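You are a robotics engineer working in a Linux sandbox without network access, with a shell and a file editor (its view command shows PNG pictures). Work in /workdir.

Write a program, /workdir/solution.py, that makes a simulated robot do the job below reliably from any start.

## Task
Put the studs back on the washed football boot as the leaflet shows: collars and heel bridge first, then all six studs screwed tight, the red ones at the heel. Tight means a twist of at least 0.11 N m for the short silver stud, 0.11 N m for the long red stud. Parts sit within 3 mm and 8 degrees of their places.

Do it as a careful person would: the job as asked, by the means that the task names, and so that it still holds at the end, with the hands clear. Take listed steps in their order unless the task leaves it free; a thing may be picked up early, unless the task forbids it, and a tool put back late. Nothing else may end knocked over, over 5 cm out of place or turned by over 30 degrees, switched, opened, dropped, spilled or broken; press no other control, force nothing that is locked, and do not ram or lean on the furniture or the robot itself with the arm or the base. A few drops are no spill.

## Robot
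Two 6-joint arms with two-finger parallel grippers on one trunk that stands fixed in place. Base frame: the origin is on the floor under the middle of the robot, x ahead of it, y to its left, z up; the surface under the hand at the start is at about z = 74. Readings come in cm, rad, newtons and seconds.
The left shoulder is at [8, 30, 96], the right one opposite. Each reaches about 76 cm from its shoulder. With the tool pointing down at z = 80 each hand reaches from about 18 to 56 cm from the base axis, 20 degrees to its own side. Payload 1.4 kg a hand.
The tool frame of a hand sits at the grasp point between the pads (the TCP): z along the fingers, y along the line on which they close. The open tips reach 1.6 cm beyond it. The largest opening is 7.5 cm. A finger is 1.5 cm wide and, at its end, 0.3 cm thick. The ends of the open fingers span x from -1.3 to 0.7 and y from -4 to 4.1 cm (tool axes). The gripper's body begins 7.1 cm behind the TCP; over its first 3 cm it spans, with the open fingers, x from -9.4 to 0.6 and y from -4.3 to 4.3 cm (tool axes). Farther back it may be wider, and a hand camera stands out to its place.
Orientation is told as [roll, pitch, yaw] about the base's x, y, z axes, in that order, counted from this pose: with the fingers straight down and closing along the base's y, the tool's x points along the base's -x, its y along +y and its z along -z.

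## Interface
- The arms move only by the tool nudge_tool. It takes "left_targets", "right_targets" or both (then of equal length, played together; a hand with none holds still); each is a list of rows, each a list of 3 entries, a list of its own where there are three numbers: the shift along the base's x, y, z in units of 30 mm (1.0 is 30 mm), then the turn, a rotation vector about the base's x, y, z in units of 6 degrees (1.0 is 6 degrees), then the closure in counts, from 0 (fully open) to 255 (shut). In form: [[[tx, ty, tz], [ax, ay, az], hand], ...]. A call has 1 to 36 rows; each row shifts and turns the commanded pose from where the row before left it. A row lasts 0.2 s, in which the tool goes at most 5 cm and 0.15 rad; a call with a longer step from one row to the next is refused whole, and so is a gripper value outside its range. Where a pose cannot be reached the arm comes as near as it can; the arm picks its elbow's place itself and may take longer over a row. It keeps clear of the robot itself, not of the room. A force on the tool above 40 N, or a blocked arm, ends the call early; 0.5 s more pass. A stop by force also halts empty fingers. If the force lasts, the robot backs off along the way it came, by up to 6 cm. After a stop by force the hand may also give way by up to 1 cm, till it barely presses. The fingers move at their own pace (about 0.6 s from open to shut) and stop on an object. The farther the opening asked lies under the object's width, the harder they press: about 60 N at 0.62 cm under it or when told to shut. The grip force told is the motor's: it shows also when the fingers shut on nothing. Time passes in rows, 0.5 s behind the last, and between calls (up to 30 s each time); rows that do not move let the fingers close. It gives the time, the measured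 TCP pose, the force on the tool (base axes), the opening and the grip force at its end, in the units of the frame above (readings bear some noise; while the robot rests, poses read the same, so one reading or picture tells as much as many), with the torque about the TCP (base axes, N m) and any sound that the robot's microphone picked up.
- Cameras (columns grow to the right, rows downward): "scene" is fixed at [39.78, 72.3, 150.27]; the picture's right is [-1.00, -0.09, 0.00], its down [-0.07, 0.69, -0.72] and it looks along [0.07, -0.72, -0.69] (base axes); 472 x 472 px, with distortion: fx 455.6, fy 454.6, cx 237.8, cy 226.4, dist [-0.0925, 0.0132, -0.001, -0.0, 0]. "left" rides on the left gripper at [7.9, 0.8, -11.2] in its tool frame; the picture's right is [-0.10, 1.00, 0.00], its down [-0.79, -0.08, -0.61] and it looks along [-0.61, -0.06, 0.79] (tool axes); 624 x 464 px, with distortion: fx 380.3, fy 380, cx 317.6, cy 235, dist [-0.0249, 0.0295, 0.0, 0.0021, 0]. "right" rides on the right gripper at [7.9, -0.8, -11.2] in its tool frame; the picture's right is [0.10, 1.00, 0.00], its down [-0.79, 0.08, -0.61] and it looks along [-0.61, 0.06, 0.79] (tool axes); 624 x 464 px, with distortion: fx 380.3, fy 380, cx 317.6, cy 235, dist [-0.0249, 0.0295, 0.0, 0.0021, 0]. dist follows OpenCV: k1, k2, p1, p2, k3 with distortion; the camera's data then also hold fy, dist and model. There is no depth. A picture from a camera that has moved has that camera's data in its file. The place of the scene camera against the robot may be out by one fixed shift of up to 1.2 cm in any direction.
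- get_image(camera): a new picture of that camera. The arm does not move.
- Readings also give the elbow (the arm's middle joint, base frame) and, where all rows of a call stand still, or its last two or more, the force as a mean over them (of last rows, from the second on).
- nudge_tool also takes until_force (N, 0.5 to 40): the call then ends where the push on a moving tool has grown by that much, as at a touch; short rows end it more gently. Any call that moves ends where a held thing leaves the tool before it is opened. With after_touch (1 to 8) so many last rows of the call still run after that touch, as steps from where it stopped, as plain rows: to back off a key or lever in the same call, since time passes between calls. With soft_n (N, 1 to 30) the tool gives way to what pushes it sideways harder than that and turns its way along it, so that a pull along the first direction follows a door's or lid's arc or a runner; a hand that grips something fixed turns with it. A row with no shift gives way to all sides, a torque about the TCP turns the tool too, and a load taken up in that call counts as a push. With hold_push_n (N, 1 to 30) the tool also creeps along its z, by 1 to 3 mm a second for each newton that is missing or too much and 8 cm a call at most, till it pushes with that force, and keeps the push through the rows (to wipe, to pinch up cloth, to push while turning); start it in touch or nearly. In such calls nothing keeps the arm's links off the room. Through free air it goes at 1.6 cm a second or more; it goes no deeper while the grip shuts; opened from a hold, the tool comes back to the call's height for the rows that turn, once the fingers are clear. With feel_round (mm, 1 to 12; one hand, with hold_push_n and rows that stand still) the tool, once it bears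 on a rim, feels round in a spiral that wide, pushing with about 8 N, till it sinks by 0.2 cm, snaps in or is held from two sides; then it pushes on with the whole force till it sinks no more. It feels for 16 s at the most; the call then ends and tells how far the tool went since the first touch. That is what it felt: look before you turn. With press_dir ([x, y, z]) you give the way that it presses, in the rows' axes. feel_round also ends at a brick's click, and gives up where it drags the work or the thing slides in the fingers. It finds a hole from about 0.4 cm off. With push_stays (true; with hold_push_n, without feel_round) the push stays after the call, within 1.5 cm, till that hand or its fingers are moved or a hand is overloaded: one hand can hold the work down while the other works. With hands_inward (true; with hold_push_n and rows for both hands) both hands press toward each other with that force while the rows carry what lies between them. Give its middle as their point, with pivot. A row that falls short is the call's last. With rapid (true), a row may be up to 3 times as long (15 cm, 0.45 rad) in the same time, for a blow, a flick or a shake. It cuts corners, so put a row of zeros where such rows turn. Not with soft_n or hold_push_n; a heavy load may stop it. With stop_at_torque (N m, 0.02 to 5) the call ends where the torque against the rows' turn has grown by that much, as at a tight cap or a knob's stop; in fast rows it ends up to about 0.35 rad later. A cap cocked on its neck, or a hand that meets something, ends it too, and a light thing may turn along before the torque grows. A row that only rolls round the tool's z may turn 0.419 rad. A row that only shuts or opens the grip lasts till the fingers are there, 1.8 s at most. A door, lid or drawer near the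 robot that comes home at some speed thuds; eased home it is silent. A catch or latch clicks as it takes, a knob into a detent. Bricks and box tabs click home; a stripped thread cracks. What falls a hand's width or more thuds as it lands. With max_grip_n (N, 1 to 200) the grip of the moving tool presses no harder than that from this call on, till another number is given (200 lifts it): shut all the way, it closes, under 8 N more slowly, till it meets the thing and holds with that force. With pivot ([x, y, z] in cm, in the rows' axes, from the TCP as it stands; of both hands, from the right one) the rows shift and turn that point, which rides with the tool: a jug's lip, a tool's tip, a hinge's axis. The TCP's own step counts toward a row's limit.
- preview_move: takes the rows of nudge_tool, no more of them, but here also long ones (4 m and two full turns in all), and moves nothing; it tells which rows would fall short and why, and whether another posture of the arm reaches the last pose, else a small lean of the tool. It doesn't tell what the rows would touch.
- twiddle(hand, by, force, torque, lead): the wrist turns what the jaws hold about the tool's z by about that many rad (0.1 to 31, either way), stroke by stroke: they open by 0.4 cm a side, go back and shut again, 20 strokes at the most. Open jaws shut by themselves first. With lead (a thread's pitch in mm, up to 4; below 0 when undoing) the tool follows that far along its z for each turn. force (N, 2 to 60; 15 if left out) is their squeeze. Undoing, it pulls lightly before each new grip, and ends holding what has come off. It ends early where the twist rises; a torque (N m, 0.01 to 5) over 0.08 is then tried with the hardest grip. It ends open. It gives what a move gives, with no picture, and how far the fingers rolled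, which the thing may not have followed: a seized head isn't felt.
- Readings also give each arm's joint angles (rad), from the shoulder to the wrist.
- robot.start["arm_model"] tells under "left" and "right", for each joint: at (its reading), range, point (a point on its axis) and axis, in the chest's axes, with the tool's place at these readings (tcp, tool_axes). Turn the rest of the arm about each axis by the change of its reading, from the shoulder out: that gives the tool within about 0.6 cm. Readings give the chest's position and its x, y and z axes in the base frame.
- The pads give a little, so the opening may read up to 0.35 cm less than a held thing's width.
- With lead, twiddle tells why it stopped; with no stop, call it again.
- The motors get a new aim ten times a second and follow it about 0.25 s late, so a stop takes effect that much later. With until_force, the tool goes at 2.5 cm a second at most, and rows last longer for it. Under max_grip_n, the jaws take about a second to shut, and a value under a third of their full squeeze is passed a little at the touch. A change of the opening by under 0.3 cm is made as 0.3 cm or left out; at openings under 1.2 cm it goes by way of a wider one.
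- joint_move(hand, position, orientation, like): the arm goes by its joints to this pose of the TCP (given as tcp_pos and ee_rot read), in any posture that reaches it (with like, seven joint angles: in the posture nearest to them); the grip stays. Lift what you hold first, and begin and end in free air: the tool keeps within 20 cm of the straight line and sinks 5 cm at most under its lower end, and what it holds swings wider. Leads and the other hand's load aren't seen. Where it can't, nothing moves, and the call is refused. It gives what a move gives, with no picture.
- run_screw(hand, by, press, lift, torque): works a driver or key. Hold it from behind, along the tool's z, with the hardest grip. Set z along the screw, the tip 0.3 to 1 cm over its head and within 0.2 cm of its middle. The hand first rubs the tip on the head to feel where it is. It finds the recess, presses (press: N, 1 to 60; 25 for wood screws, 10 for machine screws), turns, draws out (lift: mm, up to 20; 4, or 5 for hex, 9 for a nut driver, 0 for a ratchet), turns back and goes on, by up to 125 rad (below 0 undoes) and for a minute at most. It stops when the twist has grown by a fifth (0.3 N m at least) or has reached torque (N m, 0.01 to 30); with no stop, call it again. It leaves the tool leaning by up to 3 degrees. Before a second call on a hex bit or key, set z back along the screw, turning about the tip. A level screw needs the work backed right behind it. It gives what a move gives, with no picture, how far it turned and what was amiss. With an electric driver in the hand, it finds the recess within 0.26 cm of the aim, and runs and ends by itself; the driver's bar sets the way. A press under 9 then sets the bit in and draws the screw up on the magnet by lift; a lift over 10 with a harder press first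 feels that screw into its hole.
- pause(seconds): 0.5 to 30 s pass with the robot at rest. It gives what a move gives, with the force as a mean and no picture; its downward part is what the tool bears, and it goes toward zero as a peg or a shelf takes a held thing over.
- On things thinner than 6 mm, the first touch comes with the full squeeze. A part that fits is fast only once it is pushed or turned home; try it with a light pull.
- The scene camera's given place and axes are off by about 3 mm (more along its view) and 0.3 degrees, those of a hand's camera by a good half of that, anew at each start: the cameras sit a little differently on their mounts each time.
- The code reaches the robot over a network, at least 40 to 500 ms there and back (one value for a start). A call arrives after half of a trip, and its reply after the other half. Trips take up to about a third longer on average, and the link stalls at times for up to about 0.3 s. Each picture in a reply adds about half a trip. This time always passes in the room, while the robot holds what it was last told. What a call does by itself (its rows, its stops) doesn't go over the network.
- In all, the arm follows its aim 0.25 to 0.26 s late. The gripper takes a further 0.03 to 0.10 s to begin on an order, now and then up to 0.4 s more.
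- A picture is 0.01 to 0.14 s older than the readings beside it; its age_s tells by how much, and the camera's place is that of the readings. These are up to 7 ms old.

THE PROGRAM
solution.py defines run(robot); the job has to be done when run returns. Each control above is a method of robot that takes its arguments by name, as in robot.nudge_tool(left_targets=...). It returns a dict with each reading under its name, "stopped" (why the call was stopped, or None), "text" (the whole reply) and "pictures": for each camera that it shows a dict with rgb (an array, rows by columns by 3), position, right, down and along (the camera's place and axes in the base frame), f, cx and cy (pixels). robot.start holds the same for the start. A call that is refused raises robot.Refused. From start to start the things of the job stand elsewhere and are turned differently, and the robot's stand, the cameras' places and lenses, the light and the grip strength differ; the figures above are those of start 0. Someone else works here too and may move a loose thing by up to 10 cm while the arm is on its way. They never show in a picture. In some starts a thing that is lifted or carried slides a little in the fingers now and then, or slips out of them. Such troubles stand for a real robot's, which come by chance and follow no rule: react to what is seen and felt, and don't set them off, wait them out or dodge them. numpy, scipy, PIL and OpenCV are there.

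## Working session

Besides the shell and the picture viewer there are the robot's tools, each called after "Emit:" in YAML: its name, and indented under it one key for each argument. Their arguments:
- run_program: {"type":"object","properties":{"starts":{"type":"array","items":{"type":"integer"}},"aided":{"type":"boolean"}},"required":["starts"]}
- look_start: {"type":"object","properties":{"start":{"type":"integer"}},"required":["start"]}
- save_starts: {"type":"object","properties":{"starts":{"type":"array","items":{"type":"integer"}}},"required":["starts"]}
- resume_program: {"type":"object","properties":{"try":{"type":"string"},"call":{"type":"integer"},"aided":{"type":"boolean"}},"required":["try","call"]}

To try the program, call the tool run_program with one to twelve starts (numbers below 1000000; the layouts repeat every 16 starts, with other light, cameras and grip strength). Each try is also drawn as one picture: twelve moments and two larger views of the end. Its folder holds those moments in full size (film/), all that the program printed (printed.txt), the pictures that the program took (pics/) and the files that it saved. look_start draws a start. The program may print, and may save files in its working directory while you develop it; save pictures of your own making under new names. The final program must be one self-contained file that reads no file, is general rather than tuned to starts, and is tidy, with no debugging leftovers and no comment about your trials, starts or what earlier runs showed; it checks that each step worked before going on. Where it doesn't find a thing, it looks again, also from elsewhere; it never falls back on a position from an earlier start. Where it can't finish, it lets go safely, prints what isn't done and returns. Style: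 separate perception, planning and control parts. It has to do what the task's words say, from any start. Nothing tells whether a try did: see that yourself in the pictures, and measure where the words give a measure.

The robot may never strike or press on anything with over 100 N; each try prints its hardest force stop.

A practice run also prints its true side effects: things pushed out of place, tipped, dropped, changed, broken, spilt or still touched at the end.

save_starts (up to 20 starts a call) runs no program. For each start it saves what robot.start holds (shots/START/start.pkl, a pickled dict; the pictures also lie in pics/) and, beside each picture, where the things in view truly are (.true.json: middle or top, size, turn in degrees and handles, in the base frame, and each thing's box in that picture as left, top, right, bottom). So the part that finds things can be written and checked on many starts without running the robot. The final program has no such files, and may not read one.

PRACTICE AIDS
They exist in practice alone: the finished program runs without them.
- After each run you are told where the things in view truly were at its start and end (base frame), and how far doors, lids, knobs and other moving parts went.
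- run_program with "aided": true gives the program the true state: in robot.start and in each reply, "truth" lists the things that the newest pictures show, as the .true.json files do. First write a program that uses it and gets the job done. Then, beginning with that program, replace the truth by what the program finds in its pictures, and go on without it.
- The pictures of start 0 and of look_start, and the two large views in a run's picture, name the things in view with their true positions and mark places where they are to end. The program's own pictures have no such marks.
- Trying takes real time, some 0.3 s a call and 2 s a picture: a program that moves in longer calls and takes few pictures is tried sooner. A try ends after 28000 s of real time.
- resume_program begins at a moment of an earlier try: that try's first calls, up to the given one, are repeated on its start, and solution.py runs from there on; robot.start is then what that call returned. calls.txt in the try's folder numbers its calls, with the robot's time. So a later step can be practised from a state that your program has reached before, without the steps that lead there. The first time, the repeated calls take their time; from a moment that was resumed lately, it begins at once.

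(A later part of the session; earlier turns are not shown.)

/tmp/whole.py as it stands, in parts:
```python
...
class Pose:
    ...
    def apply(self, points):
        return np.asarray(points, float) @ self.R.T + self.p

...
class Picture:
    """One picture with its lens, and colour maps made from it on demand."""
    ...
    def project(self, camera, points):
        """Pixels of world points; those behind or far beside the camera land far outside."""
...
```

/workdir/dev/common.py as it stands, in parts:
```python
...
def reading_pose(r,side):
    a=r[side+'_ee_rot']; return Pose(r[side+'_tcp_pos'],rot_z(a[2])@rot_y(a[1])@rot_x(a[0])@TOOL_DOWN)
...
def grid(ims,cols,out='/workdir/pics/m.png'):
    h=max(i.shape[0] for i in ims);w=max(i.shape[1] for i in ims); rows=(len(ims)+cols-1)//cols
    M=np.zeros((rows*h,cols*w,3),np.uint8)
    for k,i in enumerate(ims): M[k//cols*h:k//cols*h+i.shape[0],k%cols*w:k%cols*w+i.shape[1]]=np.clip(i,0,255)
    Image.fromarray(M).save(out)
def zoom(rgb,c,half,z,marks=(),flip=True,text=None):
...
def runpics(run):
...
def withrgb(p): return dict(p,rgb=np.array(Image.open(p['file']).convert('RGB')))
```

View /workdir/pics/m.png

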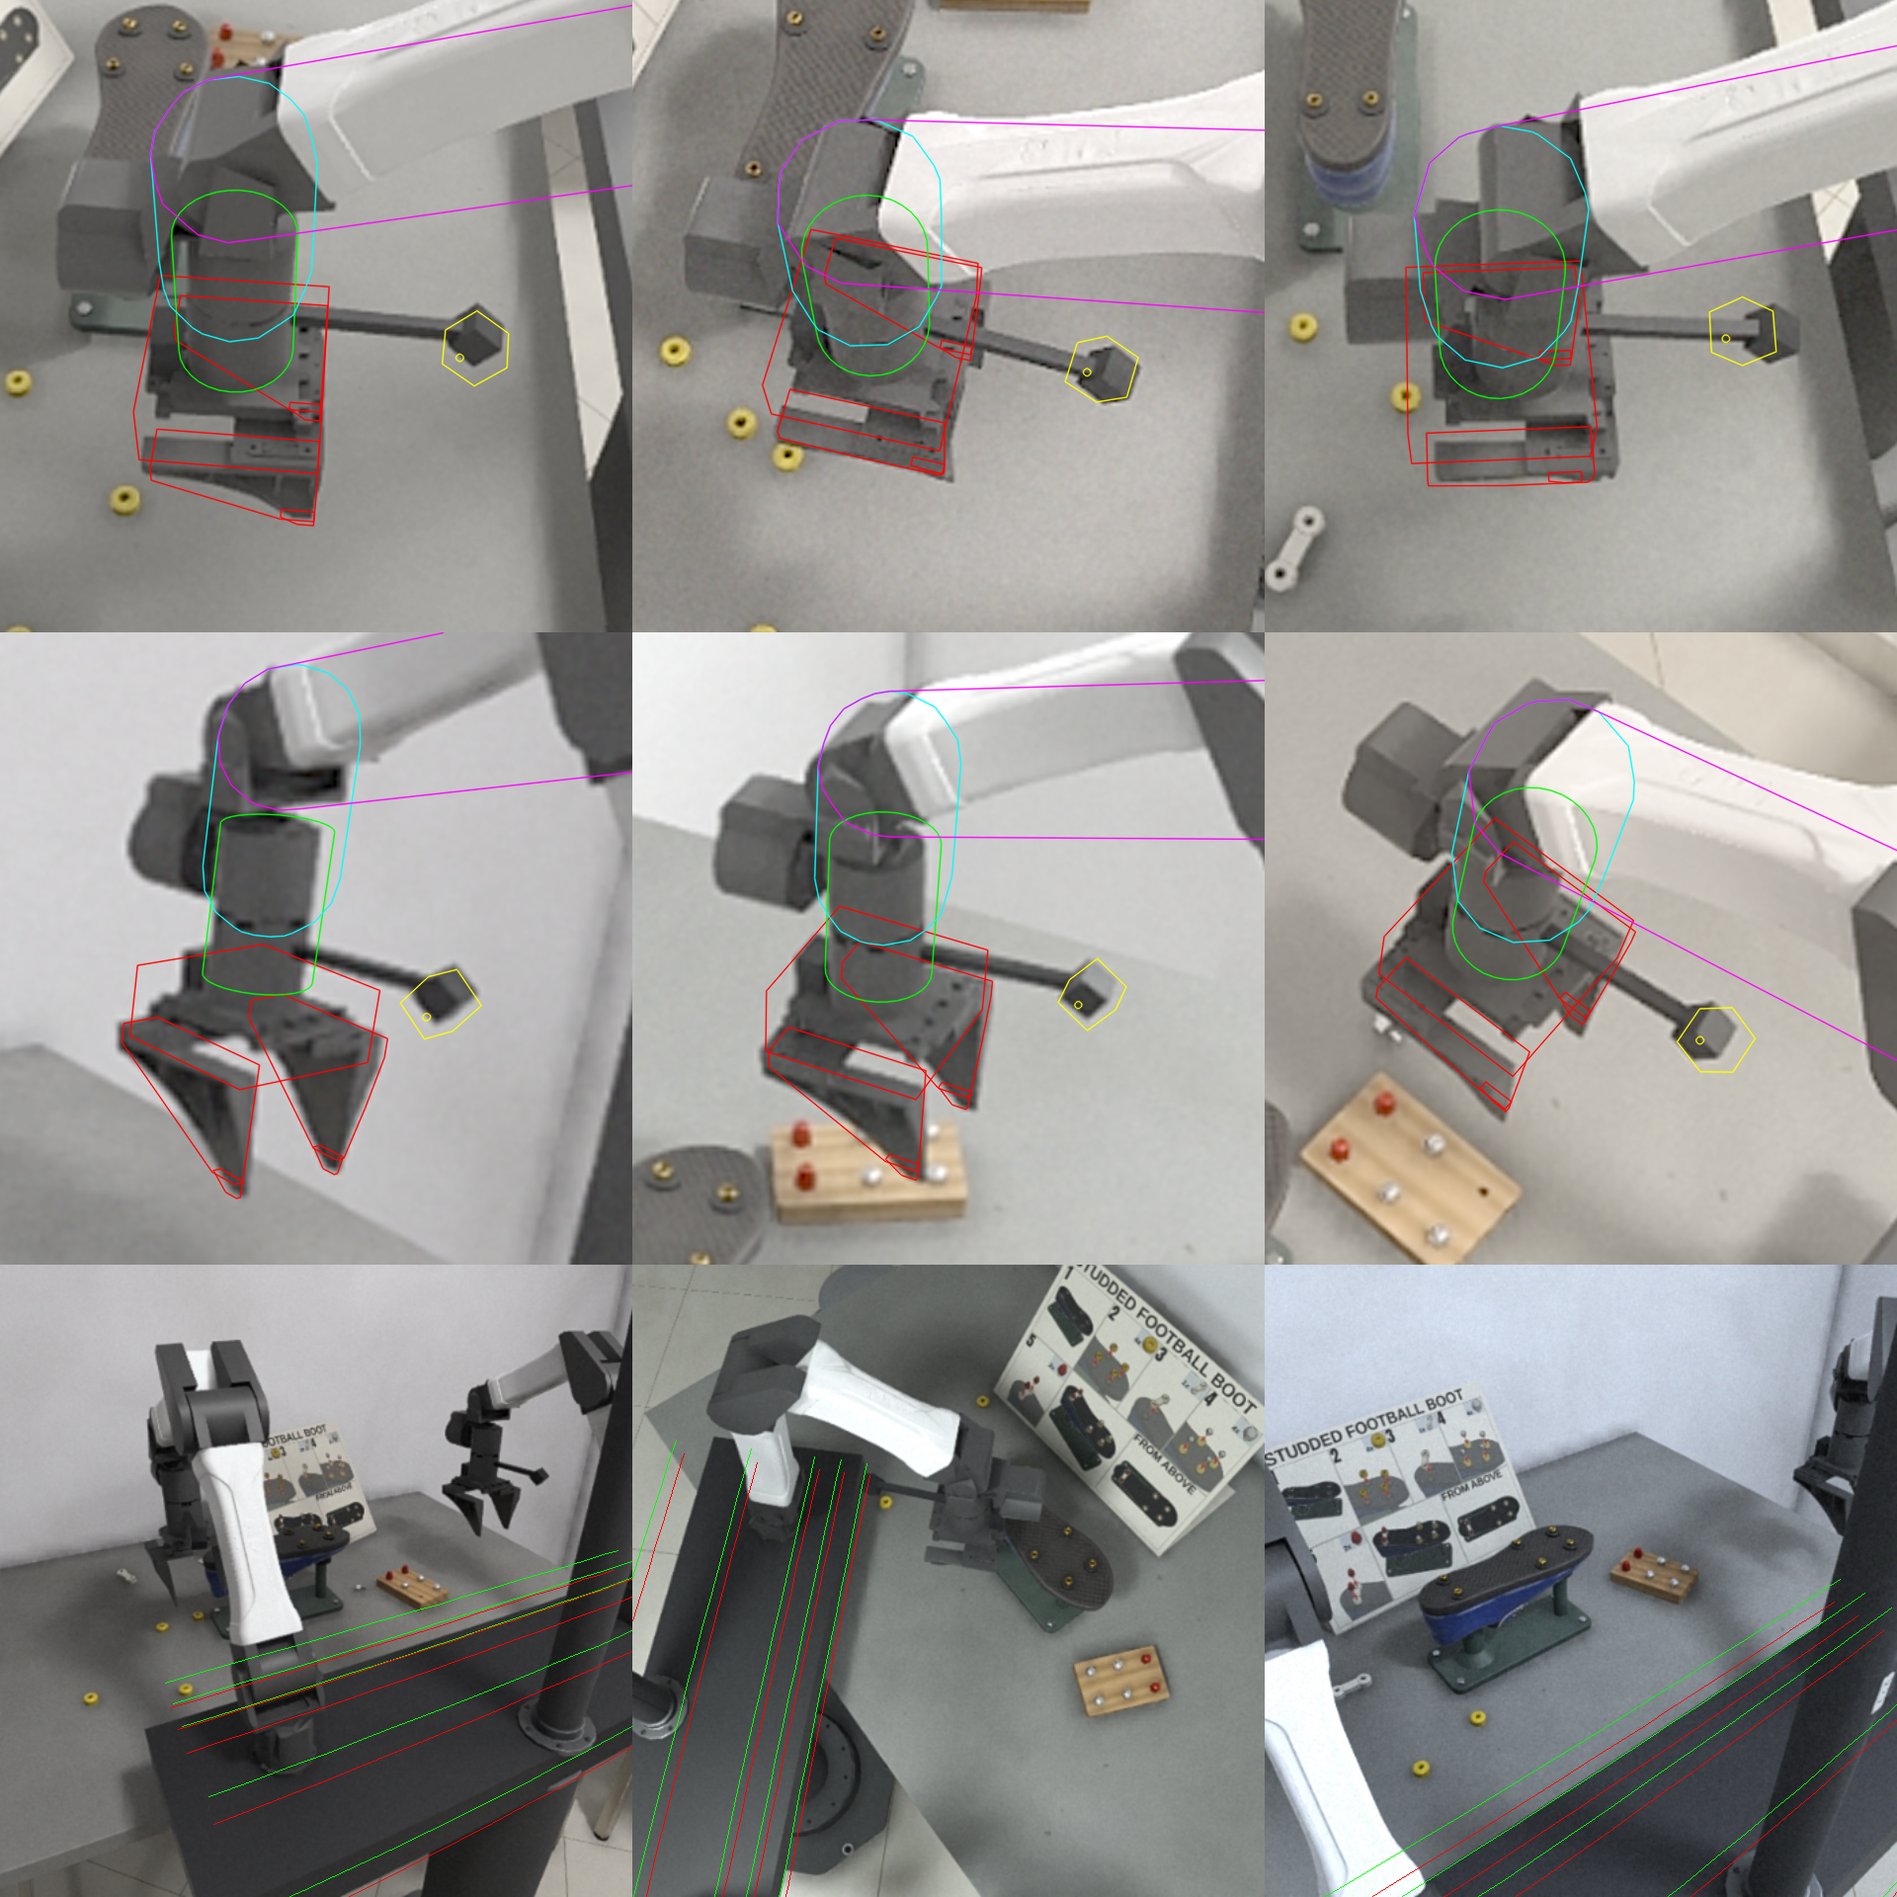

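```bash
cd /workdir/dev; python - <<'E'
from common import *
ims=[]
for run,ns in (('008',range(0,80)),('010',range(0,300)),('011',range(0,400))):
    for c,p,l,n in runpics(run):
        if run=='008' and (c=='left' and n<24): continue
        pic=Picture(withrgb(p)); 
        T=reading_pose(l,c); u=pic.project(pic.told,T.apply([0.4,0,1.5]))[0]
        ims.append(zoom(withrgb(p)['rgb'],u,62,3,text='%s %d %s'%(run,n,c)))
print(len(ims)); grid(ims[:30],6)
E
```

```text
26
```

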